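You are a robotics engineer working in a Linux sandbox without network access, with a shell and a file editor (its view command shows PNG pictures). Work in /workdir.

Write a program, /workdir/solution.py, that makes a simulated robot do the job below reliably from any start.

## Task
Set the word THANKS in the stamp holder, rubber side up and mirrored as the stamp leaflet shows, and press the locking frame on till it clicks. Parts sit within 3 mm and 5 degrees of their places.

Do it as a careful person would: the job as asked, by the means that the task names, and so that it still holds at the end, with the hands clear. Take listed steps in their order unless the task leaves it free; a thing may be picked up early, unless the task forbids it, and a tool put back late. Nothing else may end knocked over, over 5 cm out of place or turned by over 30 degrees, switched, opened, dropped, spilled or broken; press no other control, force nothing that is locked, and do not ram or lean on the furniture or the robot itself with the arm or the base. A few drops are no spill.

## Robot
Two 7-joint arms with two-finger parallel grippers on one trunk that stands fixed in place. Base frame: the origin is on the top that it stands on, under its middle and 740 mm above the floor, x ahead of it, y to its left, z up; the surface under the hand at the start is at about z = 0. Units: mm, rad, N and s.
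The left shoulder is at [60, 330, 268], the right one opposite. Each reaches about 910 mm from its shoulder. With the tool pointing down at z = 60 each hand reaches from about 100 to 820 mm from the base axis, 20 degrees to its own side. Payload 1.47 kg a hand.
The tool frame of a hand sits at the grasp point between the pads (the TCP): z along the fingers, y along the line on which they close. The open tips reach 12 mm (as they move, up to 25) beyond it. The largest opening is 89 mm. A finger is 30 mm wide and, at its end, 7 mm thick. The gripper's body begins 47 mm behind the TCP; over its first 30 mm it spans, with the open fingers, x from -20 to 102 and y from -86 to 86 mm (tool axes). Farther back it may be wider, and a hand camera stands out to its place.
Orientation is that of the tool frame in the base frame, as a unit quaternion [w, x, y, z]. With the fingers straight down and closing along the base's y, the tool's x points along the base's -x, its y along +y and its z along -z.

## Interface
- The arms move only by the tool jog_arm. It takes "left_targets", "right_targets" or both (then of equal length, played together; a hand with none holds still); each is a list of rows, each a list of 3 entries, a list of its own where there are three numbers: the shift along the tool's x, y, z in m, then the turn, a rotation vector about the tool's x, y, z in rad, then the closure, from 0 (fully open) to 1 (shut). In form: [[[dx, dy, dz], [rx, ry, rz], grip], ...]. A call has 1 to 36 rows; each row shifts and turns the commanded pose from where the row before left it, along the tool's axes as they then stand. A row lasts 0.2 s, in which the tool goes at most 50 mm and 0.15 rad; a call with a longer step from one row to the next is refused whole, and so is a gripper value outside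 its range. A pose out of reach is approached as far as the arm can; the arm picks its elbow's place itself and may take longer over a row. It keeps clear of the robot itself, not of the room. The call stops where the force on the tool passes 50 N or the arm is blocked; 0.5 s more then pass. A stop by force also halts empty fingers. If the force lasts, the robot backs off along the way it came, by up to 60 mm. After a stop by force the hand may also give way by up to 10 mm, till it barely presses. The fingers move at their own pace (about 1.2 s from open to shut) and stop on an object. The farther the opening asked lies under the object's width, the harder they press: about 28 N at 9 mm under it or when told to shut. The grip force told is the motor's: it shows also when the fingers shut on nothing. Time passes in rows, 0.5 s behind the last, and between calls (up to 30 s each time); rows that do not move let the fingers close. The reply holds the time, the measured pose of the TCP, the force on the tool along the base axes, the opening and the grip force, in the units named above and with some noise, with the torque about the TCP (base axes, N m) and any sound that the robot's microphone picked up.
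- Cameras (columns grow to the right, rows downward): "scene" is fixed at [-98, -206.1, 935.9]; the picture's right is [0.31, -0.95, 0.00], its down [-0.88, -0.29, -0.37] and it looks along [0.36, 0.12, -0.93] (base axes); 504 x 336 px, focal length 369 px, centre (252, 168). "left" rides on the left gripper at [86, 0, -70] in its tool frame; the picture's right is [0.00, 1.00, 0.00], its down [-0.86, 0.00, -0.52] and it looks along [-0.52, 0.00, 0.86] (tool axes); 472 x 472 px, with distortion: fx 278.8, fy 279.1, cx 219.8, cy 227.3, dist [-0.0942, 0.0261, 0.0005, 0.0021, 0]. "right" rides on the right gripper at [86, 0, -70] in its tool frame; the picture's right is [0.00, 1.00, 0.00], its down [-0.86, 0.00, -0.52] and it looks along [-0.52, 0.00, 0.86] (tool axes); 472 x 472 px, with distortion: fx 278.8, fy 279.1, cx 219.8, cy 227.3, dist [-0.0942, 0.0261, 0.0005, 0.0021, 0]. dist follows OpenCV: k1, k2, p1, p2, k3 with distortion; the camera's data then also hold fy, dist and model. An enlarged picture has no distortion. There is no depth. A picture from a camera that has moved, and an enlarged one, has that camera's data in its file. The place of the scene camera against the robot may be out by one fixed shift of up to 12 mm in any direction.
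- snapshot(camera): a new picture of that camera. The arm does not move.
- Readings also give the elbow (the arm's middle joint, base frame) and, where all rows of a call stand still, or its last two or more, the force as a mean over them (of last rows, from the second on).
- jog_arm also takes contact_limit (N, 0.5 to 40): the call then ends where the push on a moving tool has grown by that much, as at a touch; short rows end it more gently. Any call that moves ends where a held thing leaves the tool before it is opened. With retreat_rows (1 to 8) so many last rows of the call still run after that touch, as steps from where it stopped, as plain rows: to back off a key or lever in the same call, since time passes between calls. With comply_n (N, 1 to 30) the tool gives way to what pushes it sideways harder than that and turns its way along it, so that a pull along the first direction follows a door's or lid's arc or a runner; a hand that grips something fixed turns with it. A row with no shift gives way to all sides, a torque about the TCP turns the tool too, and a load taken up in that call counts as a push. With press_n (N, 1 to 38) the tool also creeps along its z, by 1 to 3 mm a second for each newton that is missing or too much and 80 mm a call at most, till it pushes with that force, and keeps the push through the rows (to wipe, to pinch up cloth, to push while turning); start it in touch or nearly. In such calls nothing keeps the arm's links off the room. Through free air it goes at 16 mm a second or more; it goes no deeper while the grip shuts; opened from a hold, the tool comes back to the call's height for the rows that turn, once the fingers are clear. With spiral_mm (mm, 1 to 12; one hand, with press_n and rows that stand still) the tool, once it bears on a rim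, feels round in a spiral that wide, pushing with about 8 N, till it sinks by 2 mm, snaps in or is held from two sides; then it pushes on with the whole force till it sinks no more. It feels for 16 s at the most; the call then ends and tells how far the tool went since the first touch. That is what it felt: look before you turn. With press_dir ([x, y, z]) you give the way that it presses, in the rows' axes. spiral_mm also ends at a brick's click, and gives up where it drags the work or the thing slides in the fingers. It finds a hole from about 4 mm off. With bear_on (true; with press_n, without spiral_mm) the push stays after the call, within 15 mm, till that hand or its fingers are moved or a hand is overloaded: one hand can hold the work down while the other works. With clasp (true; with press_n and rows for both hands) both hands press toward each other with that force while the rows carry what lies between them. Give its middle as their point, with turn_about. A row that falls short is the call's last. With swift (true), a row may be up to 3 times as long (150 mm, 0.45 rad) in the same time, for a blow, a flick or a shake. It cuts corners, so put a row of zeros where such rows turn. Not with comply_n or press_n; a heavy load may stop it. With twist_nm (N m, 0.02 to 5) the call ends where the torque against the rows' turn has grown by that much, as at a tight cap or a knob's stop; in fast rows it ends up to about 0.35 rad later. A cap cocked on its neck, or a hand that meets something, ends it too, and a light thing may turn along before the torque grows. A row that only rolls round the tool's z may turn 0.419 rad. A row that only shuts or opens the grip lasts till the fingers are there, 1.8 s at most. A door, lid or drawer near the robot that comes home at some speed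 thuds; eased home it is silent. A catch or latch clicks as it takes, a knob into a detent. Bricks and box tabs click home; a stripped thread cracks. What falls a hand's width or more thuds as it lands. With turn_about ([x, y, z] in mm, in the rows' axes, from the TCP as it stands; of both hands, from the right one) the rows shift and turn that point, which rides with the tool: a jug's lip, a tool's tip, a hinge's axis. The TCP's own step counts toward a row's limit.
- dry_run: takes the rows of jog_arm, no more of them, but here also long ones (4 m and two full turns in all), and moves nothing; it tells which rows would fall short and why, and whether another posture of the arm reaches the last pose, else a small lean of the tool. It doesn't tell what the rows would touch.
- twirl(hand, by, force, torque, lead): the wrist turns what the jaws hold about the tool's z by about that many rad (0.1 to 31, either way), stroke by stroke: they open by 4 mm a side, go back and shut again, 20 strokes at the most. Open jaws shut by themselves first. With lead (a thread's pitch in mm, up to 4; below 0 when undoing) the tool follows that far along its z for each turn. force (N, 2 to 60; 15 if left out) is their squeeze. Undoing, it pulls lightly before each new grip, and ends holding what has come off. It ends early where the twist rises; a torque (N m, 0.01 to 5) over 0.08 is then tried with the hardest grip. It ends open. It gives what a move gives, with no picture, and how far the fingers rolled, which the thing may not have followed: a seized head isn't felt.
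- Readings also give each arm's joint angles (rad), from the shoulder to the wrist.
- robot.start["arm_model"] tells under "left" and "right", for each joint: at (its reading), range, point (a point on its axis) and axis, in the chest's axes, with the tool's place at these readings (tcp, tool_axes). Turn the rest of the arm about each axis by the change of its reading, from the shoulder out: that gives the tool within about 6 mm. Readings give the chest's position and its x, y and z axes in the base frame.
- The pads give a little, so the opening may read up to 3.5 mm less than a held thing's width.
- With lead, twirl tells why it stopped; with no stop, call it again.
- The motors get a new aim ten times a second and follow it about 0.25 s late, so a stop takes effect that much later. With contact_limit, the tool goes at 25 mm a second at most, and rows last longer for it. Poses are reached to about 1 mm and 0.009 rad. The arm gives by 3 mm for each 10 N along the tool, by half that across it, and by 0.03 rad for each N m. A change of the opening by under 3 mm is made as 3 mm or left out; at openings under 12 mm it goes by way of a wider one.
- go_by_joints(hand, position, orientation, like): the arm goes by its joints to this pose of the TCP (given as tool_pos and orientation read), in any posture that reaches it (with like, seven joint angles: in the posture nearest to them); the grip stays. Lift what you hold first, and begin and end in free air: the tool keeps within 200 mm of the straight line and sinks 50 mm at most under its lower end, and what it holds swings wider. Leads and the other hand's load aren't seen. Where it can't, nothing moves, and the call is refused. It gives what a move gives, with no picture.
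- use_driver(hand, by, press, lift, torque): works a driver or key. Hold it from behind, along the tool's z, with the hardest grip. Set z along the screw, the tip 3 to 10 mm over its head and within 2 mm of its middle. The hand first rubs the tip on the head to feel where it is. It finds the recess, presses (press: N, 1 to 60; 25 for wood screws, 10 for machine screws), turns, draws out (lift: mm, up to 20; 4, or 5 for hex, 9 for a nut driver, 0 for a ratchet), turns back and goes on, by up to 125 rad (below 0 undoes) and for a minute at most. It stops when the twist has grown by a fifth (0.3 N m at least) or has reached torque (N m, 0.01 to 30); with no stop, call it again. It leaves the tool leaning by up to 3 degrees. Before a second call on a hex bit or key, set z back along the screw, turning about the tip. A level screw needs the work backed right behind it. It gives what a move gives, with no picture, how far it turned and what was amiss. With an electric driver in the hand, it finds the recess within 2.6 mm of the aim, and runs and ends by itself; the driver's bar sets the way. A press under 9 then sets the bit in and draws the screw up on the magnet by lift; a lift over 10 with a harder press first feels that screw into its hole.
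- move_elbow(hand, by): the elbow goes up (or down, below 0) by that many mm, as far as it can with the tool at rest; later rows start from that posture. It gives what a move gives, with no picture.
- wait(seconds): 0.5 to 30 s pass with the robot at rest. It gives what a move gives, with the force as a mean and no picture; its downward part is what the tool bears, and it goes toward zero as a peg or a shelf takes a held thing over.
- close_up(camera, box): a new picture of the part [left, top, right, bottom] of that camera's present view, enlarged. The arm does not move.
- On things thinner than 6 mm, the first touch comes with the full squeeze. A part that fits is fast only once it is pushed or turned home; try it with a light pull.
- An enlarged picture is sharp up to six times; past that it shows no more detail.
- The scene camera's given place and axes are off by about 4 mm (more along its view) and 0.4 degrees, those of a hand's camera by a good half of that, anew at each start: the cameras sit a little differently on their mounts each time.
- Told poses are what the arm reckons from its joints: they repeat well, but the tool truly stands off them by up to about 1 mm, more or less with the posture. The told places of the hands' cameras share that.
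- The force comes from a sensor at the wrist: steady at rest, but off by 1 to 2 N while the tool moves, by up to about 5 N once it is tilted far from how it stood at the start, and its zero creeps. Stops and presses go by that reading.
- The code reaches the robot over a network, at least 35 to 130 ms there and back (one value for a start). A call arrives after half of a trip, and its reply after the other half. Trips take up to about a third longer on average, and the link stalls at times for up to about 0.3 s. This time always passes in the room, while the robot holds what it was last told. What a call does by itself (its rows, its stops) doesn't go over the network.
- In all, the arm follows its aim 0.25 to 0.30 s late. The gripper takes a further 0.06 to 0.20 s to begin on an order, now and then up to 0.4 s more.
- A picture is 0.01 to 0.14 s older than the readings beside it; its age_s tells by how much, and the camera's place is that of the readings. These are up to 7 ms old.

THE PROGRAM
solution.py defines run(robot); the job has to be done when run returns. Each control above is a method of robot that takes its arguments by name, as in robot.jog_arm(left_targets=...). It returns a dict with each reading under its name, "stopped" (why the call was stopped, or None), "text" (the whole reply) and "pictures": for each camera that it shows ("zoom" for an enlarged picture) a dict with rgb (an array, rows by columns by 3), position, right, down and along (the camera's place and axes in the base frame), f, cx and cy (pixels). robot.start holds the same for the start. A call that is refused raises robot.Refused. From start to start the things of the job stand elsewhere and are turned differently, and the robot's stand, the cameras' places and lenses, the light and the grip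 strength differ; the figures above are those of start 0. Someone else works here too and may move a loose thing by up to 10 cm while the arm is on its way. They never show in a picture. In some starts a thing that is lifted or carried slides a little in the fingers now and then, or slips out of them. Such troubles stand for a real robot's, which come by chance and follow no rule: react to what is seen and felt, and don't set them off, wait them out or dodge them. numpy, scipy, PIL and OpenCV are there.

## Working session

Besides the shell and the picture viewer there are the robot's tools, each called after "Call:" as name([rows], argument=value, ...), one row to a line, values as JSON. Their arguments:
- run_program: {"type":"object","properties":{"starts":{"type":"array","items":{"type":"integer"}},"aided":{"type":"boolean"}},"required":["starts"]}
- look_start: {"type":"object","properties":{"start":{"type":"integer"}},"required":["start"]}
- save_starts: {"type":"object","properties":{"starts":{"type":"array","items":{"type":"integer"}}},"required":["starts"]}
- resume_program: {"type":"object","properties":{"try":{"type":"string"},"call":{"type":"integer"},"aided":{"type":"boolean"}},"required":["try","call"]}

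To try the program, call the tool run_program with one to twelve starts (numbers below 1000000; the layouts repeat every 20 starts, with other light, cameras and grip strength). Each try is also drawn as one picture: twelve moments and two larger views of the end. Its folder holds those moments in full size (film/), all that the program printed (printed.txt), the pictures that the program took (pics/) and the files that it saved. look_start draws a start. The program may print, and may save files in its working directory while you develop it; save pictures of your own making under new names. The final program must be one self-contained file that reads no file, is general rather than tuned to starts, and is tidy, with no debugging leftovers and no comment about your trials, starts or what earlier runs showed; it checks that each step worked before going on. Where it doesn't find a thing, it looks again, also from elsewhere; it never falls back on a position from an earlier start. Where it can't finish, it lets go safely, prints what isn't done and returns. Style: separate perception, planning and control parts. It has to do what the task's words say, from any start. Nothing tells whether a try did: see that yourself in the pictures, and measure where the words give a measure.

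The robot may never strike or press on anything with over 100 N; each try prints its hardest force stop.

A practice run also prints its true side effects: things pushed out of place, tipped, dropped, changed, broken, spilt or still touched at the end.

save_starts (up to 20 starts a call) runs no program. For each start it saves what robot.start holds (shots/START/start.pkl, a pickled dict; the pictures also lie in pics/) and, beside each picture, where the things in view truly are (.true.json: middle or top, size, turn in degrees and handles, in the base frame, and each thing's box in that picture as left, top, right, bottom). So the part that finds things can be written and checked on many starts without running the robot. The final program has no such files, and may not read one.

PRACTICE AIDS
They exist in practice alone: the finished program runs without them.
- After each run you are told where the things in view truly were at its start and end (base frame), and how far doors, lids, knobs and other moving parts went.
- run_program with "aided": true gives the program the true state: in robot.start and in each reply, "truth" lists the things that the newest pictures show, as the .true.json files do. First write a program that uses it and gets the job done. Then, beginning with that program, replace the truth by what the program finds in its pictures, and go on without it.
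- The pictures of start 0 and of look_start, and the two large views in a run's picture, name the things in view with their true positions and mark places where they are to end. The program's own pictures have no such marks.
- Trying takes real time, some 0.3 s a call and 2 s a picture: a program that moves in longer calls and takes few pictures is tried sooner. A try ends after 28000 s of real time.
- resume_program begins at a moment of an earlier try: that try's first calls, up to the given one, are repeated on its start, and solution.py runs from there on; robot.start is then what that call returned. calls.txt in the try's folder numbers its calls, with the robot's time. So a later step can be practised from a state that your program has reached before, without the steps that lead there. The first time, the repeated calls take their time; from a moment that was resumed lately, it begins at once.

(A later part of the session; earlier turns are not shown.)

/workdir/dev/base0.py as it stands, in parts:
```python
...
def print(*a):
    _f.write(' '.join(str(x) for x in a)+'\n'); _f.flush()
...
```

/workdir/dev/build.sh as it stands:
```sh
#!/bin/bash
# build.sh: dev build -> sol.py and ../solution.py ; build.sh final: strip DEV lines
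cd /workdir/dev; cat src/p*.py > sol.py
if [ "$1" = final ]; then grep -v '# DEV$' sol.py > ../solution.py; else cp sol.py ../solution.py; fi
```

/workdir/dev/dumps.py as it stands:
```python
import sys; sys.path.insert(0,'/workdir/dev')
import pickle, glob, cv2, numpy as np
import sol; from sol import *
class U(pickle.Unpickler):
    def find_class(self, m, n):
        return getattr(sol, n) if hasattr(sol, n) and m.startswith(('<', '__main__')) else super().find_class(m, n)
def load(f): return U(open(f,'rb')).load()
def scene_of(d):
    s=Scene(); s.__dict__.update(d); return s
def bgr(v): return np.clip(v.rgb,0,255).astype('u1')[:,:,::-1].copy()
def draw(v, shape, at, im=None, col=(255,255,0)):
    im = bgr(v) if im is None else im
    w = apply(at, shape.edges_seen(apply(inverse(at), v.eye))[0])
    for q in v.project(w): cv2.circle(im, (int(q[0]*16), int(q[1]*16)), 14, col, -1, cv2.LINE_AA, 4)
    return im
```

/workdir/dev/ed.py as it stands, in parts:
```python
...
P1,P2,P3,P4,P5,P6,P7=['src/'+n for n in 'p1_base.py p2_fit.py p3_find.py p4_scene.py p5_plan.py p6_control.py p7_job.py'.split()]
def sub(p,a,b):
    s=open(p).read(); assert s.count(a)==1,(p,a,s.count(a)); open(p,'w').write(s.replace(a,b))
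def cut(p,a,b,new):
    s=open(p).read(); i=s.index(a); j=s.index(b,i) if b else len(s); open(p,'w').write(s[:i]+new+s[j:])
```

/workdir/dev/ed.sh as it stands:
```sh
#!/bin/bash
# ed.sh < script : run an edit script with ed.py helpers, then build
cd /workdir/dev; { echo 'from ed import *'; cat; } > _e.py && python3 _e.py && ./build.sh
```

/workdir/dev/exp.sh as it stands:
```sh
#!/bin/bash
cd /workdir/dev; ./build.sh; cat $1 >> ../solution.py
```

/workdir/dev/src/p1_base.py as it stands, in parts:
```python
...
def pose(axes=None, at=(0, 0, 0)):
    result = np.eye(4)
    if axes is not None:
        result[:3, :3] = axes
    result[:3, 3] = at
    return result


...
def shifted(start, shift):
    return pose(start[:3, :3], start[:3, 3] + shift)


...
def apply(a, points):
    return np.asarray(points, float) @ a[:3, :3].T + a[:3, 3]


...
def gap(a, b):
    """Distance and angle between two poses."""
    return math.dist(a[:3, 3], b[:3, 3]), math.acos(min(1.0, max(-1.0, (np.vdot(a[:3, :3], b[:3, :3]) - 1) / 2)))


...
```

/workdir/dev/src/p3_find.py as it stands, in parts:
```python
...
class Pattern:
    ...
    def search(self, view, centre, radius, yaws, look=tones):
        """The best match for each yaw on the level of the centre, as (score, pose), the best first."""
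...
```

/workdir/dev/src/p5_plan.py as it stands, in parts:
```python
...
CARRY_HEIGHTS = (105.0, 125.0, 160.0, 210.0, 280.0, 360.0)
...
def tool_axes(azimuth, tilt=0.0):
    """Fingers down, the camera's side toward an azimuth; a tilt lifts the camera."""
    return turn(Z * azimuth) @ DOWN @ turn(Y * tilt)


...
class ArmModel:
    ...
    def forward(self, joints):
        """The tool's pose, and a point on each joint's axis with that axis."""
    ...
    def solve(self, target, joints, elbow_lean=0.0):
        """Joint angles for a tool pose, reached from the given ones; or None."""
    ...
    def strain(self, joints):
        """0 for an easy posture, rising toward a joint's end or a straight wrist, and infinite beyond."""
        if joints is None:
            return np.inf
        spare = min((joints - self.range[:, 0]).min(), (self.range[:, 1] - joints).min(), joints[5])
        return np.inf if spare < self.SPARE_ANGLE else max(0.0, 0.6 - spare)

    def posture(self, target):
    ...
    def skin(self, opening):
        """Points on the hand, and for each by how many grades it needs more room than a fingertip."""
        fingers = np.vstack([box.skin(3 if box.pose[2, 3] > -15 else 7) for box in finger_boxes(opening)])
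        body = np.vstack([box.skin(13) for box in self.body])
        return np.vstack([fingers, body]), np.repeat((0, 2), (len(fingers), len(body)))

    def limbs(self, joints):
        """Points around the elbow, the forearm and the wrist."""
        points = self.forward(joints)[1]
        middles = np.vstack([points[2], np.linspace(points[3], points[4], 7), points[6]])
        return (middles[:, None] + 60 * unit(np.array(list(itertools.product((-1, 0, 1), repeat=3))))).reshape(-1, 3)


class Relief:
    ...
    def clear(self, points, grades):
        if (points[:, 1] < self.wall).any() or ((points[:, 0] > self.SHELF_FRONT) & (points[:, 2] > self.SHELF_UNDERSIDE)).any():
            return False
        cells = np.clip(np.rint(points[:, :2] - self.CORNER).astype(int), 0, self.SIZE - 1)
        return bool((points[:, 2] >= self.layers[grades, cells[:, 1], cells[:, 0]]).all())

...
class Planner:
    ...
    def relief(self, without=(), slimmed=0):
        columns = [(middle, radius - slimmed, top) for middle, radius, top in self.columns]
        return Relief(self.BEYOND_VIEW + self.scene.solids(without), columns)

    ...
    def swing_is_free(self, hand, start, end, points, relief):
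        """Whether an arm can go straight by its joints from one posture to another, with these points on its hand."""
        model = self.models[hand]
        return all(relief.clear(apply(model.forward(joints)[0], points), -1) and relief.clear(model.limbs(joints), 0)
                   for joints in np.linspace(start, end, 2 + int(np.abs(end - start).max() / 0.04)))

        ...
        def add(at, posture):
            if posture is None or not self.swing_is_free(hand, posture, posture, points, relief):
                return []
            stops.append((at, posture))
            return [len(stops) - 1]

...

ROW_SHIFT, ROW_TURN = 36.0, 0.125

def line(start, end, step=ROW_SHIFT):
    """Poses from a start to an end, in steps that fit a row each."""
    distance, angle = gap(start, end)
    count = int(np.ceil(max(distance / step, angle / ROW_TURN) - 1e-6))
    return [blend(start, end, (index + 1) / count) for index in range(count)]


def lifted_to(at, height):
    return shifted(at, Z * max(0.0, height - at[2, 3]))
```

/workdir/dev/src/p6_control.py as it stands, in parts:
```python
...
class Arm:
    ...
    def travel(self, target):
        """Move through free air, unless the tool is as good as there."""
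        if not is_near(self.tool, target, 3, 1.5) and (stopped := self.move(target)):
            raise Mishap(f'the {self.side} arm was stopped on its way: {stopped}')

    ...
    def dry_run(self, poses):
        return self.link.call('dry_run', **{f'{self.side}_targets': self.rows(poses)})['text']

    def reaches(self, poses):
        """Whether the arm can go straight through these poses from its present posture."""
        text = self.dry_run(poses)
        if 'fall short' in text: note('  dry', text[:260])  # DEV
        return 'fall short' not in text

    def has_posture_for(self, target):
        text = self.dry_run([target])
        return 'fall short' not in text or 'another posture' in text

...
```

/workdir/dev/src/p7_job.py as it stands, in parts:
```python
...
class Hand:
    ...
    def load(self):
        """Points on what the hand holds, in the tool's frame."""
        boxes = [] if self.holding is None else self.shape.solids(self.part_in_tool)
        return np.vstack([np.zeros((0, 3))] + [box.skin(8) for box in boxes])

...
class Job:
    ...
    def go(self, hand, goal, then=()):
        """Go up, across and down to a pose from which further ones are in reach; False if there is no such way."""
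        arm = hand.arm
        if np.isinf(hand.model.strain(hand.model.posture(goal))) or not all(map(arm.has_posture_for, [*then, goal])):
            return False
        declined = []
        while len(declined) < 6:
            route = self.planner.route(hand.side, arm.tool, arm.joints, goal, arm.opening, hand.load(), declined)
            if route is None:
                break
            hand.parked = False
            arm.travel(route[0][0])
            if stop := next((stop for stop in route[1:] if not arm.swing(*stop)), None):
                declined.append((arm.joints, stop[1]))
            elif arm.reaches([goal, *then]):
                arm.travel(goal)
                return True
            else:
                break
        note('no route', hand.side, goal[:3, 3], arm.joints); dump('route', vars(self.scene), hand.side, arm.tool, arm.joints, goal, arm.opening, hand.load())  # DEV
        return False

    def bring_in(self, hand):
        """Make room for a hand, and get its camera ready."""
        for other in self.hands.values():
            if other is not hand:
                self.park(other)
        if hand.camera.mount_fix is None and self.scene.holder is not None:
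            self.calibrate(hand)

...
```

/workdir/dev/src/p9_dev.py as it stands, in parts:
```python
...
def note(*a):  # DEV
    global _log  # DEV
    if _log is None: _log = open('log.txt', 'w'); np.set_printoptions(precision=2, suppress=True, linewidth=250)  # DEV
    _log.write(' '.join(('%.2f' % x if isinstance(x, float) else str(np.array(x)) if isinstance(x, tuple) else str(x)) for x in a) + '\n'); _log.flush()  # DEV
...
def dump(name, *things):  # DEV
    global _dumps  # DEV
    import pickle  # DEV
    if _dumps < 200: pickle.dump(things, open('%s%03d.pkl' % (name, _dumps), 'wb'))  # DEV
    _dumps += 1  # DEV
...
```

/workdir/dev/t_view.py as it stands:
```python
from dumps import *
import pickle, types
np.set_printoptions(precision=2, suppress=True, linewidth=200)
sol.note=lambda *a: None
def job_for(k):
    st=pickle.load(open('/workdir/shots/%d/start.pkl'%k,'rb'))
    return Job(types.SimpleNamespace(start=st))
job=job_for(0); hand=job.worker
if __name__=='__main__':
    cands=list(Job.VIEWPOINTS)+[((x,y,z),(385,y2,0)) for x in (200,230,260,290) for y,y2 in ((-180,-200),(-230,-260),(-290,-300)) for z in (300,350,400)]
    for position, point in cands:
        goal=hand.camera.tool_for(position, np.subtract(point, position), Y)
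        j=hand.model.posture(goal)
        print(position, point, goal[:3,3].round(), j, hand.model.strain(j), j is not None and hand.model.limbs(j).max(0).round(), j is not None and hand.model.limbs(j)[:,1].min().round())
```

```bash
cd /workdir/dev; cat > t_sw6.py <<'E'
from t_view import *
import pickle, re
m=hand.model; ml=job.hands['left'].model
D=[d[:6] for k in (0,20) for d in pickle.load(open('/workdir/runs/038_start%d/swings.pkl'%k,'rb'))]+[d for k in (0,7) for d in pickle.load(open('/workdir/runs/036_start%d/swings.pkl'%k,'rb'))]
ql=np.array([-1.96,-0.37,-0.07,2.11,-0.02,1.4,-2.02]); P=ml.forward(ql)[1]
def dseg(X,a,b):
    t=np.clip((X-a)@(b-a)/((b-a)@(b-a)),0,1); return np.linalg.norm(X-a-t[...,None]*(b-a),axis=-1)
pts=np.array([[x,y,z] for x in (-40,0,45,90) for y in (-60,0,60) for z in (0,-50,-100,-150,-250)],float)
Ts=[];y=[];idx=[];F=[]
for i,(q0,q1,qe,t,st,tx) in enumerate(D):
    res=t-(0.9+1.2*np.abs(q1-q0).max())
    if q1[0]<-0.3 or q0[0]<-0.3 or (st and st!='declined'): continue
    y.append(st=='declined' or res>2); idx.append(len(Ts))
    for q in np.linspace(q0,q1,2+int(np.abs(q1-q0).max()/0.1)):
        T,p,_=m.forward(q); Ts.append(T); F.append(np.linspace(p[3],p[4],6))
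pickle.dump((np.array(Ts),np.array(F),np.array(y),np.array(idx),P),open('/tmp/sw6.pkl','wb'))
E
python3 t_sw6.py; cat > t_sw7.py <<'E'
import pickle, numpy as np
from scipy.optimize import differential_evolution
np.set_printoptions(precision=0,suppress=True,linewidth=200)
T,F,y,idx,P=pickle.load(open('/tmp/sw6.pkl','rb'))
near=np.linalg.norm(T[:,:2,3]-P[0,:2],axis=1)<480
def dseg(X,a,b):
    t=np.clip((X-a)@(b-a)/((b-a)@(b-a)),0,1); return np.linalg.norm(X-a-t[...,None]*(b-a),axis=-1)
segs=[(P[0]*[1,1,0],P[0]),(P[0],P[2])]
Tn=T[near]; 
def score(v,show=False):
    # spheres on the hand: (x,z,r) x3 ; pedestal extra radius
    S=np.reshape(v[:9],(3,3)); pts=np.c_[S[:,0],0*S[:,0],S[:,1]]
    X=np.einsum('nij,kj->nki',Tn[:,:3,:3],pts)+Tn[:,None,:3,3]
    d=np.full(len(T),999.); d[near]=(np.minimum(dseg(X,*segs[0])-v[9],dseg(X,*segs[1]))-S[:,2]).min(1)
    g=np.minimum.reduceat(d,idx)
    if show: print(np.sort(g[y])[-12:],np.sort(g[~y])[:40],y.sum(),len(y))
    return (np.log1p(np.exp(g[y]/4)).sum()*2+np.log1p(np.exp(-g[~y]/4)).sum())
r=differential_evolution(score,[(-30,60),(-80,20),(60,220),(20,110),(-130,-30),(60,220),(-30,30),(-280,-100),(60,220),(-30,80)],maxiter=60,popsize=10,seed=0,tol=1e-3)
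print(r.x,r.fun); score(r.x,True)
E
timeout 500 python3 t_sw7.py
```

```text
[ -13.  -80.   98.   36.  -89.   97.   -7. -197.  129.   56.] 422.88997218495456
[16. 18. 19. 26. 32. 34. 39. 45. 46. 47. 60. 68.] [-40. -39. -23. -23. -23. -18. -16. -16. -15. -13. -13. -12. -12. -12. -11. -11. -11.  -9.  -8.  -8.  -8.  -7.  -7.  -7.  -7.  -7.  -7.  -6.  -6.  -6.  -6.  -6.  -6.  -5.  -5.  -4.  -4.  -4.  -3.
  -3.] 103 1664
```

```bash
cd /workdir/dev; cat > t_sw7.py <<'E'
import pickle, numpy as np
from scipy.optimize import differential_evolution
np.set_printoptions(precision=0,suppress=True,linewidth=200)
T,F,y,idx,P=pickle.load(open('/tmp/sw6.pkl','rb'))
near=np.linalg.norm(T[:,:2,3]-P[0,:2],axis=1)<430
def dseg(X,a,b):
    t=np.clip((X-a)@(b-a)/((b-a)@(b-a)),0,1); return np.linalg.norm(X-a-t[...,None]*(b-a),axis=-1)
Tn=T[near]; Fn=F[near][:,3:]
def score(v,show=False):
    S=np.reshape(v[:12],(4,3)); pts=np.c_[S[:,0],0*S[:,0],S[:,1]]
    X=np.concatenate([np.einsum('nij,kj->nki',Tn[:,:3,:3],pts)+Tn[:,None,:3,3],Fn],1); R=np.r_[S[:,2],[v[12]]*3]
    o=np.r_[v[14:16],0]
    d=np.full(len(T),999.); d[near]=(np.minimum(np.minimum(dseg(X,P[0]*[1,1,0],P[0])-v[13],dseg(X,P[0],P[2])),dseg(X,P[0]+o,P[0]+o+(P[2]-P[0])*v[16]/100)-v[17])-R).min(1)
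    g=np.minimum.reduceat(d,idx)
    if show: print(np.sort(g[y])[-14:],np.sort(g[~y])[:40],y.sum(),len(y))
    return (np.log1p(np.exp(g[y]/4)).sum()*2+np.log1p(np.exp(-g[~y]/4)).sum())
r=differential_evolution(score,[(-20,20),(-20,30),(50,160),(-30,60),(-100,-20),(60,180),(40,120),(-130,-30),(50,160),(-30,30),(-280,-130),(60,180),(60,200),(-30,80),(-90,90),(-90,90),(1,100),(-20,50)],maxiter=150,popsize=6,seed=0,tol=1e-3,polish=True)
print(r.x,r.fun); score(r.x,True)
E
timeout 560 python3 t_sw7.py
```

```text
(no output)
```

```bash
cd /workdir/dev; cp -r src src_bak_ctx7a; cat ed.py; grep -n "swing_is_free\|HUBS\|CARRY_HEIGHTS\|\.route(\|slimmed" src/*.py x_*.py | grep -v x_swing; sed -n 1,40p src/p1_base.py
```

```text
import os
os.chdir('/workdir/dev')
P1,P2,P3,P4,P5,P6,P7=['src/'+n for n in 'p1_base.py p2_fit.py p3_find.py p4_scene.py p5_plan.py p6_control.py p7_job.py'.split()]
def sub(p,a,b):
    s=open(p).read(); assert s.count(a)==1,(p,a,s.count(a)); open(p,'w').write(s.replace(a,b))
def cut(p,a,b,new):
    s=open(p).read(); i=s.index(a); j=s.index(b,i) if b else len(s); open(p,'w').write(s[:i]+new+s[j:])
src/p5_plan.py:11:CARRY_HEIGHTS = (105.0, 125.0, 160.0, 210.0, 280.0, 360.0)
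src/p5_plan.py:13:HUBS = ((260, -40, 200), (250, 140, 220), (250, 260, 330), (270, 420, 230), (170, 560, 300))
src/p5_plan.py:254:    def relief(self, without=(), slimmed=0):
src/p5_plan.py:255:        columns = [(middle, radius - slimmed, top) for middle, radius, top in self.columns]
src/p5_plan.py:496:    def swing_is_free(self, hand, start, end, points, relief):
src/p5_plan.py:508:        model, relief = self.models[hand], self.relief(slimmed=12)
src/p5_plan.py:514:            if posture is None or not self.swing_is_free(hand, posture, posture, points, relief):
src/p5_plan.py:520:            return [lifted_to(at, height) for height in sorted({max(at[2, 3], height) for height in CARRY_HEIGHTS})]
src/p5_plan.py:526:            return is_new and self.swing_is_free(hand, *swing, points, relief)
src/p5_plan.py:537:        for x, y, z in HUBS * bool(ends):
src/p7_job.py:81:            route = self.planner.route(hand.side, arm.tool, arm.joints, goal, arm.opening, hand.load(), declined)
src/p7_job.py:672:            if hand.arm.tool[2, 3] < CARRY_HEIGHTS[0]:
src/p7_job.py:673:                hand.arm.rise(CARRY_HEIGHTS[0] - hand.arm.tool[2, 3])
"""Set THANKS in the stamp holder, mirrored as the leaflet shows, and click the locking frame on.

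Parts of the program: geometry, the kit, perception, planning, control, the job.
Lengths are in mm, angles in rad, poses are 4 x 4 matrices in the base frame.
"""
import collections
import functools
import heapq
import itertools
import math
import re
from dataclasses import dataclass, field

import cv2
import numpy as np
from scipy.optimize import least_squares
from scipy.spatial.transform import Rotation

# ======================================================================================
# Geometry
# ======================================================================================

X, Y, Z = np.eye(3)
DEG = np.pi / 180


def turn(vector):
    """The rotation matrix of a rotation vector."""
    x, y, z = map(float, vector)
    angle = math.sqrt(x * x + y * y + z * z) + 1e-12
    a, b = math.sin(angle) / angle, 2 * (math.sin(angle / 2) / angle) ** 2
    return np.array([[1 - b * (y * y + z * z), b * x * y - a * z, b * x * z + a * y],
                     [b * x * y + a * z, 1 - b * (x * x + z * z), b * y * z - a * x],
                     [b * x * z - a * y, b * y * z + a * x, 1 - b * (x * x + y * y)]])


def turn_vector(matrix):
    """The rotation vector of a rotation matrix or a pose."""
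    axis = np.array([matrix[2, 1] - matrix[1, 2], matrix[0, 2] - matrix[2, 0], matrix[1, 0] - matrix[0, 1]]) / 2
    sine, cosine = math.hypot(*axis) + 1e-12, (matrix[0, 0] + matrix[1, 1] + matrix[2, 2] - 1) / 2
```

```bash
cd /workdir/dev; ./ed.sh <<'E'
sub(P5,'''CARRY_HEIGHTS = (105.0, 125.0, 160.0, 210.0, 280.0, 360.0)
# Places in free air by which an arm may go, with y counted toward its own side.
HUBS = ((260, -40, 200), (250, 140, 220), (250, 260, 330), (270, 420, 230), (170, 560, 300))
''','''CARRY_HEIGHTS = (105.0, 125.0, 160.0, 210.0, 280.0, 360.0)
''')
cut(P5,'''    def swing_is_free(self''','''ROW_SHIFT, ROW_TURN =''','''    def router(self, hand, opening, load):
        model = self.models[hand]
        return Router(model, self.relief(slimmed=12), np.vstack([model.skin(round(opening))[0], load]))


@dataclass(eq=False)
class Stop:
    """A pose on an arm's way, with the posture there; the arm gets to it by its joints or else in a straight line."""
    pose: np.ndarray
    joints: np.ndarray
    by_joints: bool = False


class Router:
    """Finds ways through the air for a hand with what it holds, but none with a leg like one that the robot declined."""

    # Places in free air by which an arm may go, with y counted toward its own side.
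    HUBS = ((260, -40, 200), (250, 140, 220), (250, 260, 330), (270, 420, 230), (170, 560, 300))
    TABLE_MIDDLE = np.array([270.0, 0.0, 0.0])
    OVER_ALL_PARTS, NEAR_OTHER_ARM = 210.0, 280.0

    def __init__(self, model, relief, points):
        self.model, self.relief, self.points = model, relief, points
        self.declined = []

    def hand_has_room(self, tool):
        return self.relief.clear(apply(tool, self.points), -1)

    def has_room(self, joints):
        return self.hand_has_room(self.model.forward(joints)[0]) and self.relief.clear(self.model.limbs(joints), 0)

    def is_new(self, stops):
        return all(np.abs(np.subtract((start.joints, end.joints), leg)).max() > 0.2
                   for start, end in zip(stops, stops[1:]) for leg in self.declined)

    def can_swing(self, start, end):
        count = 2 + int(np.abs(end.joints - start.joints).max() / 0.04)
        return self.is_new([start, end]) and all(map(self.has_room, np.linspace(start.joints, end.joints, count)))

    def ramps(self, at, posture_at, leaving):
        """Ways from a pose straight up, and perhaps on toward the table's middle, to where the arm has room to swing.

        Each comes with its cost. A hand may leave a place where it has too little room, but not arrive there.
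        """
        other_shoulder = self.model.shoulder * (1, -1, 1)
        for height in sorted({max(at[2, 3], height) for height in CARRY_HEIGHTS}):
            top = Stop(lifted_to(at, height), posture_at(lifted_to(at, height)))
            if top.joints is None or not (leaving or np.isfinite(self.model.strain(top.joints))):
                continue
            cramped = not self.has_room(top.joints)
            if cramped and not (leaving and height >= self.OVER_ALL_PARTS):
                continue
            inward = (self.TABLE_MIDDLE - top.pose[:3, 3]) * (1, 1, 0)
            ramps = [] if cramped else [[top]]
            for end in (shifted(top.pose, share * inward) for share in (0.5, 1.0)):
                joints = self.model.solve(end, top.joints, top.joints[2])
                if (np.isfinite(self.model.strain(joints)) and self.has_room(joints)
                        and (cramped or all(map(self.hand_has_room, line(top.pose, end, 12))))):
                    ramps.append([top, Stop(end, joints)])
            for ramp in ramps:
                near = np.linalg.norm((ramp[-1].pose[:3, 3] - other_shoulder)[:2]) < self.NEAR_OTHER_ARM
                yield 0.005 * (height + gap(top.pose, ramp[-1].pose)[0]) + 0.5 * len(ramp) + 3 * near, ramp

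    def hubs(self, rolls):
        outward = np.sign(self.model.shoulder[1])
        postures = [self.model.posture(pose(tool_axes(-outward), (x, outward * y, z))) for x, y, z in self.HUBS]
        rolled = [np.r_[joints[:6], roll] for joints in postures for roll in rolls]
        return [Stop(self.model.forward(joints)[0], joints, True) for joints in rolled if self.has_room(joints)]

    def route(self, tool, joints, goal):
        """The shortest way from where the arm is to a pose over a goal, as a list of stops; or None."""
        model, here = self.model, Stop(tool, joints)
        self.relief.wall = min(self.relief.wall, model.limbs(joints)[:, 1].min() - 10)  # an elbow may leave from where it is
        starts = [(cost, [here, *ramp]) for cost, ramp in self.ramps(tool, lambda at: model.solve(at, joints, joints[2]), True)]
        ends = [(cost, [Stop(ramp[-1].pose, ramp[-1].joints, True), *ramp[-2::-1]])
                for cost, ramp in self.ramps(goal, model.posture, False)]
        if not ends:
            return None
        onward = [(0.0, [hub]) for hub in self.hubs((joints[6], ends[0][1][0].joints[6]))]
        onward += [(cost, stops) for cost, stops in ends if self.is_new(stops)]
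        order, reached = itertools.count(), set()
        heap = sorted((cost, next(order), [], stops) for cost, stops in starts if self.is_new(stops))
        while heap:
            cost, _, before, stops = heapq.heappop(heap)
            if stops[-1] in reached or before and not self.can_swing(before[-1], stops[0]):
                continue
            if any(stops is end for _, end in ends):
                return before + stops
            reached.add(stops[-1])
            for extra, following in onward:
                swing = 0.5 + np.abs(following[0].joints - stops[-1].joints).max()
                heapq.heappush(heap, (cost + swing + extra, next(order), before + stops, following))
        return None

    def legs(self, route, count):
        """For each leg of a route, poses that the tool passes; no more than so many in all."""
        turns = [np.abs(end.joints - start.joints).max() * end.by_joints for start, end in zip(route, route[1:])]
        step = max(0.2, sum(turns) / (count - len(turns)))
        return [[self.model.forward(joints)[0] for joints in np.linspace(start.joints, end.joints, 2 + int(angle / step))[1:-1]]
                + [end.pose] for start, end, angle in zip(route, route[1:], turns)]


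''')
sub(P6,'''    def has_posture_for(self, target):''','''    def first_blocked(self, poses):
        """The index of the first of some poses on the way to which the arm would meet the robot itself; or None."""
        found = re.search(r'row (\\d+): the arm would meet', self.dry_run(poses))
        return found and int(found[1]) - 1

    def has_posture_for(self, target):''')
cut(P7,'''        declined = []
        while len(declined) < 6:''','''    def bring_in(''','''        router = self.planner.router(hand.side, arm.opening, hand.load())
        while len(router.declined) < 10 and (route := router.route(arm.tool, arm.joints, goal)):
            leg = self.drive(hand, route, router.legs(route, arm.ROWS_PER_CALL))
            if leg is not None:
                note('  leg declined', leg, [(s.by_joints, s.pose[:3, 3].round()) for s in route])  # DEV
                router.declined.append((route[leg].joints, route[leg + 1].joints))
            elif arm.reaches([goal, *then]):
                arm.travel(goal)
                return True
            else:
                break
        note('no route', hand.side, goal[:3, 3], arm.joints); dump('route', vars(self.scene), hand.side, arm.tool, arm.joints, goal, arm.opening, hand.load())  # DEV
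        return False

    def drive(self, hand, route, legs):
        """Take a route if a dry run finds it clear; returns the index of the leg that the robot will not take, or None."""
        arm = hand.arm
        blocked = arm.first_blocked([at for leg in legs for at in leg])
        if blocked is not None:
            return [index for index, leg in enumerate(legs) for _ in leg][blocked]
        hand.parked = False
        for index, stop in enumerate(route[1:]):
            if not stop.by_joints:
                arm.travel(stop.pose)
            elif not arm.swing(stop.pose, stop.joints):
                return index
        return None

''')
E
grep -h "  dry" ../runs/03*/log.txt | head -3 | cut -c1-200
cat > t_route2.py <<'E'
from t_view import *
import sys,time
for f in sorted(glob.glob('/workdir/runs/035_start51/route05[4-9].pkl')+glob.glob('/workdir/runs/035_start40/route*.pkl')[:6]):
    sc,side,tool,q,goal,op,ld=load(f)
    job.scene.__dict__.update(sc)
    t=time.time(); r=job.planner.router(side,op,ld); route=r.route(tool,q,goal)
    print(f[-25:],side,tool[:3,3].round(),goal[:3,3].round(),round(time.time()-t,2),route and [(int(s.by_joints),*s.pose[:3,3].round().astype(int).tolist(),round(float(s.joints[6]),1)) for s in route], route and [len(l) for l in r.legs(route,36)])
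E
timeout 300 python3 t_route2.py
```

```text
  dry right hand would fall short: row 1, 2 (row 1: the arm would meet the other arm; short by 240.0 mm and 0.0 rad; another posture of the arm reaches the last pose)
/035_start40/route072.pkl right [ 94.  37. 154.] [338. 217. 218.] 0.79 [(0, 94, 37, 154, 1.5), (0, 94, 37, 210, 1.5), (0, 182, 18, 210, 1.3), (1, 338, 217, 218, -2.6)] [1, 1, 20]
/035_start40/route086.pkl right [ 94.  37. 154.] [ 249. -214.  321.] 0.8 [(0, 94, 37, 154, 1.5), (0, 94, 37, 210, 1.5), (0, 182, 18, 210, 1.3), (1, 249, -214, 321, -2.5)] [1, 1, 20]
/035_start40/route088.pkl right [ 94.  37. 154.] [166. -37. 253.] 0.34 [(0, 94, 37, 154, 1.5), (0, 94, 37, 210, 1.5), (0, 182, 18, 210, 1.3), (1, 166, -37, 253, -1.5)] [1, 1, 14]
/035_start40/route094.pkl right [ 94.  37. 154.] [253. -28. 389.] 0.42 [(0, 94, 37, 154, 1.5), (0, 94, 37, 210, 1.5), (0, 182, 18, 210, 1.3), (1, 253, -28, 389, -2.3)] [1, 1, 18]
/035_start40/route099.pkl right [ 94.  37. 154.] [247. -83. 389.] 0.42 [(0, 94, 37, 154, 1.5), (0, 94, 37, 210, 1.5), (0, 182, 18, 210, 1.3), (1, 247, -83, 389, -2.4)] [1, 1, 19]
/035_start40/route100.pkl right [ 94.  37. 154.] [258.  54. 317.] 0.54 [(0, 94, 37, 154, 1.5), (0, 94, 37, 210, 1.5), (0, 182, 18, 210, 1.3), (1, 258, 54, 317, -2.3)] [1, 1, 18]
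/035_start51/route054.pkl right [277. 328. 360.] [283. 313.  77.] 0.7 [(0, 277, 328, 360, 2.3), (0, 277, 328, 360, 2.3), (0, 270, 0, 360, 2.0), (1, 270, 0, 105, -2.6), (0, 283, 313, 105, -2.2)] [1, 1, 23, 1]
/035_start51/route055.pkl right [303. 259. 367.] [254. -52. 389.] 0.42 [(0, 303, 259, 367, 1.7), (0, 303, 259, 367, 1.7), (0, 270, 0, 367, 1.3), (1, 254, -52, 389, -2.4)] [1, 1, 19]
/035_start51/route056.pkl right [303. 259. 367.] [265.  85. 317.] 0.43 [(0, 303, 259, 367, 1.7), (0, 303, 259, 367, 1.7), (0, 270, 0, 367, 1.3), (1, 265, 85, 317, -2.3)] [1, 1, 18]
/035_start51/route057.pkl right [303. 259. 367.] [ 271. -203.  321.] 0.46 [(0, 303, 259, 367, 1.7), (0, 303, 259, 367, 1.7), (0, 270, 0, 367, 1.3), (1, 271, -203, 321, -2.5)] [1, 1, 20]
/035_start51/route058.pkl right [303. 259. 367.] [337. 216. 218.] 0.36 [(0, 303, 259, 367, 1.7), (0, 303, 259, 367, 1.7), (0, 270, 0, 367, 1.3), (1, 260, 40, 200, -2.6), (1, 337, 216, 218, -2.6)] [1, 1, 20, 4]
/035_start51/route059.pkl right [303. 259. 367.] [189. -26. 254.] 0.36 [(0, 303, 259, 367, 1.7), (0, 303, 259, 367, 1.7), (0, 270, 0, 367, 1.3), (1, 189, -26, 254, -1.6)] [1, 1, 15]
```

```bash
cd /workdir/dev; cat x_pegdrop.py; ./exp.sh x_pegdrop.py
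```

```text
import random, time
class DropJob(Job):
    left = 6
    rng = random.Random(time.time())
    def insert_peg(self, hand):
        rng, arm = self.rng, hand.arm
        if self.left == 0 or rng.random() < 0.45: return Job.insert_peg(self, hand)
        self.left -= 1
        letter = hand.holding
        mode = rng.choice(['here', 'way', 'way', 'over'])
        seat_at = self.planner.seated_pose(letter, inverse(hand.part_in_tool))
        if mode == 'here':
            goal = lifted_to(arm.tool, 105)
            arm.travel(goal)
        else:
            goal = hand.tool_for(shifted(seat_at, Z * 44))
            if mode == 'way':
                share = rng.uniform(0.2, 1.0)
                goal[:2, 3] = arm.tool[:2, 3] + share * (goal[:2, 3] - arm.tool[:2, 3]); goal[2, 3] = 125
            else:
                goal[:2, 3] += [rng.uniform(-8, 8), rng.uniform(-8, 8)]; goal[2, 3] += 12
            if not self.go(hand, goal): return Job.insert_peg(self, hand)
        way = np.array([rng.uniform(-1, 1), rng.uniform(-1, 1), 0]) * (3 if mode == 'over' else 12)
        rows = arm.rows([shifted(arm.tool, way * k) for k in (1, 2, 3)])
        for row in rows: row[2] = 0.55
        arm.closure = 0.55
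        arm.jog(rows)
        arm.rise(40); arm.set_opening(0); arm.rest(); hand.camera.look()
        t = [t for t in self.link.readings.get('truth', []) if t['name'].startswith(dict(zip(WORD, 'pink yellow green blue orange purple'.split()))[letter] + ' letter')]
        t = t and (t[0]['centre'], t[0]['tilt'])
        print('DROP', letter, mode, t); note('DROP', letter, mode, str(t))
        hand.feel()
        raise Mishap('dropped')
def run(robot):
    job = DropJob(robot)
    for stage in (job.work, job.empty_hands, job.withdraw):
        stage()
    job.report()
```

Call:
run_program(starts=[40,51,49,54], aided=true)

```text
start 40: the program ran to its end; ended at 1401 s after 1359 calls; force stops 0; side effects: none; picture: runs/039_start40/film.png
truly, at the start (base frame, mm): pink letter peg middle [160.0, -160.0, 28.0], turned -108.0 degrees; yellow letter peg middle [291.0, -236.0, 18.0], turned 148.0 degrees; green letter peg middle [196.0, -110.0, 28.0], turned 7.0 degrees; blue letter peg middle [115.0, 30.0, 28.0], turned -9.0 degrees; orange letter peg middle [152.0, 72.0, 28.0], turned -5.0 degrees; purple letter peg middle [145.0, 128.0, 28.0], turned -120.0 degrees; locking frame middle [295.0, 0.0, 18.0], turned -88.0 degrees; stamp leaflet middle [479.0, 55.0, 133.0], turned -88.0 degrees; stamp project board middle [227.0, 0.0, 14.0], turned -90.0 degrees; stamp holder middle [209.0, 0.0, 21.0], turned -90.0 degrees; red twine spool middle [577.0, -530.0, 40.0], turned 90.0 degrees
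truly, at the end (base frame, mm): pink letter peg middle [210.0, -56.0, 38.0], turned -90.0 degrees; yellow letter peg middle [209.0, -33.0, 38.0], turned 90.0 degrees; green letter peg middle [209.0, -10.0, 38.0], turned -90.0 degrees; blue letter peg middle [209.0, 13.0, 38.0], turned 90.0 degrees; locking frame middle [209.0, 1.0, 30.0], turned -90.0 degrees; red twine spool middle [577.0, -530.0, 40.0], turned 90.0 degrees
DROP T way ([58.0, -85.0, 11.0], 98)
Looking again: dropped
DROP A way ([151.0, -91.0, 20.0], 90)
Looking again: dropped
DROP A way ([200.0, 55.0, 50.0], 0)
Looking again: dropped
DROP A way ([262.0, -11.0, 29.0], 146)
Looking again: dropped
DROP A over ([205.0, 13.0, 42.0], 90)
Looking again: dropped
DROP A way ([266.0, 116.0, 21.0], 98)
Looking again: dropped
The word is set and the frame has clicked on.

start 51: the program ran to its end; ended at 996 s after 1087 calls; force stops 0; side effects: none; picture: runs/039_start51/film.png
truly, at the start (base frame, mm): pink letter peg middle [206.0, 192.0, 28.0], turned 14.0 degrees; yellow letter peg middle [288.0, -112.0, 28.0], turned -58.0 degrees; green letter peg middle [73.0, 144.0, 11.0], turned -37.0 degrees; blue letter peg middle [263.0, 174.0, 28.0], turned 105.0 degrees; orange letter peg middle [60.0, 102.0, 11.0], turned 117.0 degrees; locking frame middle [295.0, 50.0, 18.0], turned -88.0 degrees; stamp leaflet middle [475.0, 34.0, 133.0], turned -87.0 degrees; purple scrapbook album middle [517.0, 625.0, 48.0], turned -95.0 degrees; stamp holder middle [209.0, 50.0, 21.0], turned -90.0 degrees; stamp project board middle [227.0, 50.0, 14.0], turned -90.0 degrees; grey scrapbook album middle [517.0, 625.0, 16.0], turned -87.0 degrees
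truly, at the end (base frame, mm): pink letter peg middle [210.0, -6.0, 38.0], turned -90.0 degrees; yellow letter peg middle [210.0, 17.0, 38.0], turned -90.0 degrees; green letter peg middle [210.0, 40.0, 38.0], turned -90.0 degrees; blue letter peg middle [210.0, 63.0, 38.0], turned 90.0 degrees; orange letter peg middle [209.0, 87.0, 38.0], turned -90.0 degrees; purple letter peg middle [210.0, 110.0, 38.0], turned -90.0 degrees; locking frame middle [209.0, 52.0, 30.0], turned -90.0 degrees; red twine spool middle [577.0, -480.0, 40.0], turned 90.0 degrees
Looking again: the fingers shut to 0.0 mm
DROP H way ([246.0, -43.0, 28.0], 0)
Looking again: dropped
The word is set and the frame has clicked on.

start 49: the program ran to its end; ended at 1250 s after 1075 calls; force stops 0; side effects: none; picture: runs/039_start49/film.png
truly, at the start (base frame, mm): pink letter peg middle [139.0, -46.0, 28.0], turned 12.0 degrees; yellow letter peg middle [297.0, -122.0, 28.0], turned -125.0 degrees; green letter peg middle [142.0, 157.0, 28.0], turned -11.0 degrees; blue letter peg middle [58.0, -98.0, 10.0], turned 30.0 degrees; orange letter peg middle [205.0, 143.0, 28.0], turned 149.0 degrees; purple letter peg middle [126.0, 10.0, 28.0], turned -152.0 degrees; locking frame middle [295.0, 0.0, 18.0], turned -88.0 degrees; stamp leaflet middle [482.0, -91.0, 133.0], turned -92.0 degrees; stamp project board middle [227.0, 0.0, 14.0], turned -90.0 degrees; stamp holder middle [209.0, 0.0, 21.0], turned -90.0 degrees; purple scrapbook album middle [517.0, 575.0, 48.0], turned -95.0 degrees
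truly, at the end (base frame, mm): pink letter peg middle [251.0, 33.0, 21.0], turned 161.0 degrees; yellow letter peg middle [297.0, -122.0, 28.0], turned -125.0 degrees; green letter peg middle [142.0, 133.0, 28.0], turned 0.0 degrees; blue letter peg middle [58.0, -98.0, 10.0], turned 30.0 degrees; orange letter peg middle [273.0, 289.0, 18.0], turned 120.0 degrees; purple letter peg middle [382.0, 266.0, 18.0], turned -180.0 degrees; locking frame middle [297.0, 0.0, 18.0], turned -89.0 degrees; red twine spool middle [577.0, -530.0, 40.0], turned 90.0 degrees; stamp leaflet middle [482.0, -91.0, 133.0], turned -92.0 degrees
Looking again: the T is no longer where it was
DROP T here ([284.0, 116.0, 21.0], 98)
Looking again: dropped
DROP T way ([251.0, 33.0, 21.0], 98)
Looking again: dropped
Looking again: no grasp was found for the T
Looking again: no grasp was found for the T
Looking again: no grasp was found for the T
Looking again: no grasp was found for the T
Looking again: no grasp was found for the T
Looking again: no grasp was found for the T
Looking again: no grasp was found for the T
Looking again: no grasp was found for the T
Not done: these letters are not set: T, H, A, N, K, S.
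Not done: the frame has not clicked on.

start 54: the program ran to its end; ended at 1655 s after 1625 calls; force stops 0; side effects: none; picture: runs/039_start54/film.png
truly, at the start (base frame, mm): pink letter peg middle [88.0, 233.0, 10.0], turned -166.0 degrees; yellow letter peg middle [308.0, -75.0, 28.0], turned -50.0 degrees; green letter peg middle [153.0, -124.0, 28.0], turned 33.0 degrees; blue letter peg middle [196.0, 202.0, 28.0], turned -100.0 degrees; orange letter peg middle [153.0, -27.0, 28.0], turned -117.0 degrees; purple letter peg middle [78.0, -50.0, 11.0], turned -67.0 degrees; locking frame middle [295.0, 50.0, 18.0], turned -88.0 degrees; stamp leaflet middle [474.0, 61.0, 133.0], turned -88.0 degrees; stamp project board middle [227.0, 50.0, 14.0], turned -90.0 degrees; stamp holder middle [209.0, 50.0, 21.0], turned -90.0 degrees
truly, at the end (base frame, mm): pink letter peg middle [209.0, -5.0, 38.0], turned -90.0 degrees; yellow letter peg middle [209.0, 18.0, 38.0], turned 90.0 degrees; green letter peg middle [209.0, 41.0, 38.0], turned -90.0 degrees; blue letter peg middle [209.0, 65.0, 38.0], turned 90.0 degrees; orange letter peg middle [209.0, 88.0, 38.0], turned -90.0 degrees; purple letter peg middle [209.0, 111.0, 38.0], turned -90.0 degrees; locking frame middle [209.0, 53.0, 30.0], turned -90.0 degrees; red twine spool middle [577.0, -480.0, 40.0], turned 90.0 degrees
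DROP K here ([174.0, -46.0, 21.0], 98)
Looking again: dropped
Looking again: the right arm was stopped on its way: stopped in row 3 (right hand): the held thing left the tool; the commanded pose is now the measured one
DROP S here ([214.0, 227.0, 21.0], 98)
Looking again: dropped
DROP S way ([69.0, 177.0, 10.0], 90)
Looking again: dropped
Looking again: the part slipped out of the fingers
DROP S here ([277.0, 328.0, 18.0], 0)
Looking again: dropped
The word is set and the frame has clicked on.
```

```bash
cd /workdir; for s in 40 51 49 54; do echo $s $(grep -c "declined go_by" runs/039_start$s/log.txt) $(grep -c "leg declined" runs/039_start$s/log.txt) $(grep -c "no route" runs/039_start$s/log.txt); done; grep -h "leg declined" runs/039*/log.txt | sed 's/array//g' | cut -c1-220 | head -20; ls runs/039_start49/ | grep nograsp; grep -n "hover\|MISHAP\|set down\|out of reach" runs/039_start49/log.txt | cut -c1-200 | tail -32
```

```text
40 3 3 0
51 5 5 0
49 2 2 0
54 38 59 7
  leg declined 1 [(False, ([155., -75.,  96.])), (False, ([155., -75., 105.])), (True, ([270.,   0., 160.])), (False, ([222., 264., 160.]))]
  leg declined 1 [(False, ([270., 114., 106.])), (False, ([270., 114., 106.])), (True, ([277., 130., 105.])), (False, ([284., 260., 105.]))]
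  leg declined 1 [(False, ([270., 114., 106.])), (False, ([270., 114., 106.])), (True, ([277., 130., 210.])), (False, ([284., 260., 210.]))]
  leg declined 1 [(False, ([287., 112., 103.])), (False, ([287., 112., 105.])), (True, ([296., 121., 105.]))]
  leg declined 1 [(False, ([287., 112., 103.])), (False, ([287., 112., 105.])), (True, ([296., 121., 210.]))]
  leg declined 2 [(False, ([276., 328.,  92.])), (False, ([276., 328., 105.])), (False, ([270.,   0., 105.])), (True, ([270.,   0., 125.])), (False, ([282., 313., 125.]))]
  leg declined 1 [(False, ([ 312., -102.,  102.])), (False, ([ 312., -102.,  105.])), (True, ([270.,   0., 105.])), (False, ([283., 312., 105.]))]
  leg declined 1 [(False, ([ 312., -102.,  105.])), (False, ([ 312., -102.,  105.])), (True, ([270.,   0., 160.])), (False, ([283., 312., 160.]))]
  leg declined 1 [(False, ([ 319., -111.,   98.])), (False, ([ 319., -111.,  105.])), (True, ([270.,   0., 160.])), (False, ([277., 319., 160.]))]
  leg declined 1 [(False, ([ 318., -112.,  105.])), (False, ([ 318., -112.,  105.])), (True, ([270.,   0., 210.])), (False, ([277., 319., 210.]))]
  leg declined 1 [(False, ([178., -46., 109.])), (False, ([178., -46., 125.])), (True, ([309., 162., 105.]))]
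  leg declined 2 [(False, ([ 81., -48.,  92.])), (False, ([ 81., -48., 105.])), (True, ([260.,  40., 200.])), (True, ([246., -91., 105.]))]
  leg declined 1 [(False, ([259.,  40., 200.])), (False, ([259.,  40., 200.])), (True, ([246., -91., 210.]))]
  leg declined 1 [(False, ([259.,  40., 200.])), (False, ([259.,  40., 280.])), (True, ([246., -91., 105.]))]
  leg declined 1 [(False, ([260.,  40., 280.])), (False, ([260.,  40., 280.])), (True, ([246., -91., 210.]))]
  leg declined 1 [(False, ([260.,  40., 280.])), (False, ([260.,  40., 360.])), (True, ([246., -91., 105.]))]
  leg declined 1 [(False, ([260.,  39., 359.])), (False, ([260.,  39., 359.])), (True, ([246., -91., 210.]))]
  leg declined 1 [(False, ([260.,  39., 359.])), (False, ([260.,  39., 359.])), (True, ([258., -46., 160.])), (False, ([246., -91., 160.]))]
  leg declined 2 [(False, ([242., 187., 102.])), (False, ([242., 187., 125.])), (False, ([256.,  94., 125.])), (True, ([217.,  84., 125.])), (False, ([164., 168., 125.]))]
  leg declined 1 [(False, ([223., 102., 180.])), (False, ([223., 102., 180.])), (True, ([ 64., 174., 125.]))]
nograsp042.pkl
nograsp046.pkl
nograsp050.pkl
nograsp054.pkl
nograsp062.pkl
nograsp071.pkl
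nograsp078.pkl
nograsp085.pkl
nograsp093.pkl
nograsp101.pkl
nograsp110.pkl
70:MISHAP the T is no longer where it was
127:hover T insert right tip [ 1.71  0.   18.38] tool z [-0.25 -0.05 -0.97] [ 135.29 -109.84   10.  ] [1.04 0.  ] 0.88
137:set down stand [286. 144.  10.]
148:hover T insert right tip [ 1.5  0.  16.8] tool z [ 0.  0. -1.] [286.27 144.4   10.  ] [0.48 0.  ] 0.90
160:MISHAP dropped
217:hover T stand right tip [-0.    3.5  11.09] tool z [-0.25  0.4  -0.88] [275.24 132.55  23.49] [2.51 0.01] 0.84
231:set down stand [287.89 138.84  13.72]
242:hover T insert right tip [ 1.5  0.  16.8] tool z [-0. -0. -1.] [288.83 134.46  10.  ] [4.48 0.  ] 0.82
255:MISHAP dropped
312:hover K stand right tip [-0.   1.5 14.8] tool z [-0. -0. -1.] [205.49 142.87  10.  ] [0.87 0.  ] 0.84
324:set down stand [274. 288.   0.]
337:hover S stand right tip [-0.   -2.   15.11] tool z [ 0.08 -0.15 -0.98] [126.8   9.4  10. ] [0.3  0.01] 0.93
347:set down stand [382. 264.   0.]
359:hover A stand right tip [ 1.5  0.  16.8] tool z [-0. -0. -1.] [143.2  156.54  10.  ] [0.55 0.01] 0.86
371:set down stand [142. 132.  10.]
379:MISHAP no grasp was found for the T
433:MISHAP no grasp was found for the T
489:hover T lay right tip [ 0.    0.76 -6.42] tool z [-0.07 -0.2  -0.98] [257.08  49.28  24.1 ] [6.02 0.18] 0.96
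491:MISHAP no grasp was found for the T
529:MISHAP no grasp was found for the T
555:MISHAP no grasp was found for the T
586:MISHAP no grasp was found for the T
625:MISHAP no grasp was found for the T
680:MISHAP no grasp was found for the T
```

```bash
cd /workdir; for s in 40 49 51; do grep -B2 -A2 "leg declined" runs/039_start$s/log.txt | grep -v "declined go_by\|^--\|snap\|held" | sed 's/array//g; s/F \[.*//' | cut -c1-170 | head -22; done; grep -n -A6 "258., -46., 160" runs/039_start54/log.txt | sed 's/array//g; s/F \[.*//' | cut -c1-170
```

```text
  jog r 1 {} [154.7 -74.8 104.7] q [ 1.21 -0.34  0.01  2.74 -0.01  0.91 -0.08] 
  leg declined 1 [(False, ([155., -75.,  96.])), (False, ([155., -75., 105.])), (True, ([270.,   0., 160.])), (False, ([222., 264., 160.]))]
  jog r 2 {} [154.9 -75.2 160.2] q [ 1.2  -0.46  0.02  2.66 -0.01  1.12 -0.09] 
  swing r [270.4  -0.4 105.1] q [ 0.56  0.12 -0.06  2.56  1.33  1.15 -2.64] [ 0.05 -0.   -0.06  0.    0.01  0.01 -0.01] None 
  leg declined 1 [(False, ([270., 114., 106.])), (False, ([270., 114., 106.])), (True, ([277., 130., 105.])), (False, ([284., 260., 105.]))]
  leg declined 1 [(False, ([270., 114., 106.])), (False, ([270., 114., 106.])), (True, ([277., 130., 210.])), (False, ([284., 260., 210.]))]
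  swing r [277.1 129.5 280.5] q [ 0.87 -0.15  0.    2.32  1.26  0.86 -1.89] [-0.    0.    0.   -0.   -0.01  0.    0.01] None 
  jog r 4 {} [283.4 260.4 280.5] q [ 0.95  0.19  0.11  1.94  1.27  0.71 -1.78] 
  leg declined 1 [(False, ([287., 112., 103.])), (False, ([287., 112., 105.])), (True, ([296., 121., 105.]))]
  leg declined 1 [(False, ([287., 112., 103.])), (False, ([287., 112., 105.])), (True, ([296., 121., 210.]))]
  swing r [296.1 121.  279.9] q [ 0.86 -0.13 -0.03  2.27  1.14  0.88 -1.81] [ 0.03  0.   -0.03 -0.   -0.    0.    0.  ] None 
  jog r 6 {} [297.  120.1  84.9] q [ 0.85  0.28  0.01  2.32  1.59  0.76 -2.43] 
  jog r 10 {} [269.5  -0.6 105.2] q [ 0.81 -0.14  0.1   2.65  0.75  0.53  1.5 ] 
  leg declined 2 [(False, ([276., 328.,  92.])), (False, ([276., 328., 105.])), (False, ([270.,   0., 105.])), (True, ([270.,   0., 125.])), (False, ([282., 313., 125.]))
  swing r [269.9   0.1 209.9] q [ 0.57 -0.34  0.    2.67  1.25  1.03 -2.17] [ 0.   -0.    0.    0.   -0.   -0.01  0.01] None 
  jog r 9 {} [281.  313.4 211.3] q [ 0.87  0.45  0.28  1.79  1.32  0.59 -1.9 ] 
  jog r 1 {} [ 312.2 -101.8  104.8] q [ 0.55 -0.25  0.01  2.74  0.66  0.68  1.26] 
  leg declined 1 [(False, ([ 312., -102.,  102.])), (False, ([ 312., -102.,  105.])), (True, ([270.,   0., 105.])), (False, ([283., 312., 105.]))]
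  leg declined 1 [(False, ([ 312., -102.,  105.])), (False, ([ 312., -102.,  105.])), (True, ([270.,   0., 160.])), (False, ([283., 312., 160.]))]
  swing r [270.   -0.1 280.5] q [ 0.55 -0.47 -0.01  2.59  1.13  1.15 -1.97] [ 0.01  0.   -0.01 -0.   -0.01  0.    0.  ] None 
  jog r 9 {} [283.6 313.3 280.6] q [ 0.83  0.35  0.31  1.76  1.17  0.64 -1.69] 
  jog r 1 {} [ 318.3 -111.6  105.1] q [ 0.66 -0.24 -0.04  2.7   0.25  0.68  1.48] 
  leg declined 1 [(False, ([ 319., -111.,   98.])), (False, ([ 319., -111.,  105.])), (True, ([270.,   0., 160.])), (False, ([277., 319., 160.]))]
  leg declined 1 [(False, ([ 318., -112.,  105.])), (False, ([ 318., -112.,  105.])), (True, ([270.,   0., 210.])), (False, ([277., 319., 210.]))]
  swing r [269.9   0.  279.9] q [ 0.58 -0.58 -0.    2.73  1.33  1.   -1.98] [ 0.  0. -0. -0.  0. -0. -0.] None 
  jog r 9 {} [277.  319.3 279.3] q [ 0.86  0.32  0.36  1.83  1.5   0.42 -1.87] 
496:  leg declined 1 [(False, ([260.,  39., 359.])), (False, ([260.,  39., 359.])), (True, ([258., -46., 160.])), (False, ([246., -91., 160.]))]
497-  swing r [270.7  -0.1 104.2] q [ 1.12  0.1   0.09  2.31 -0.48  1.02  2.4 ] [-0.09  0.01  0.09 -0.01 -0.    0.01  0.  ] None 
498-  jog r 3 {} [245.6 -91.9 104.4] q [ 1.15 -0.2   0.02  2.65 -0.5   0.96  2.39] 
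499-MISHAP the right arm was stopped on its way: stopped in row 3 (right hand): the held thing left the tool; the commanded pose is now the measured one
500-  jog r 1 {} [245.5 -91.4 105.4] q [ 1.15 -0.2   0.02  2.65 -0.5   0.96  2.39] 
501-  jog r 1 {} [245.5 -91.5 105.2] q [ 1.15 -0.2   0.02  2.65 -0.5   0.96  2.39] 
502-  swing r [254.4 -52.2 388.4] q [ 0.85 -0.44 -0.01  2.01  0.17  1.58 -2.35] [ 0.02 -0.   -0.01  0.01 -0.01 -0.01  0.01] None 
```

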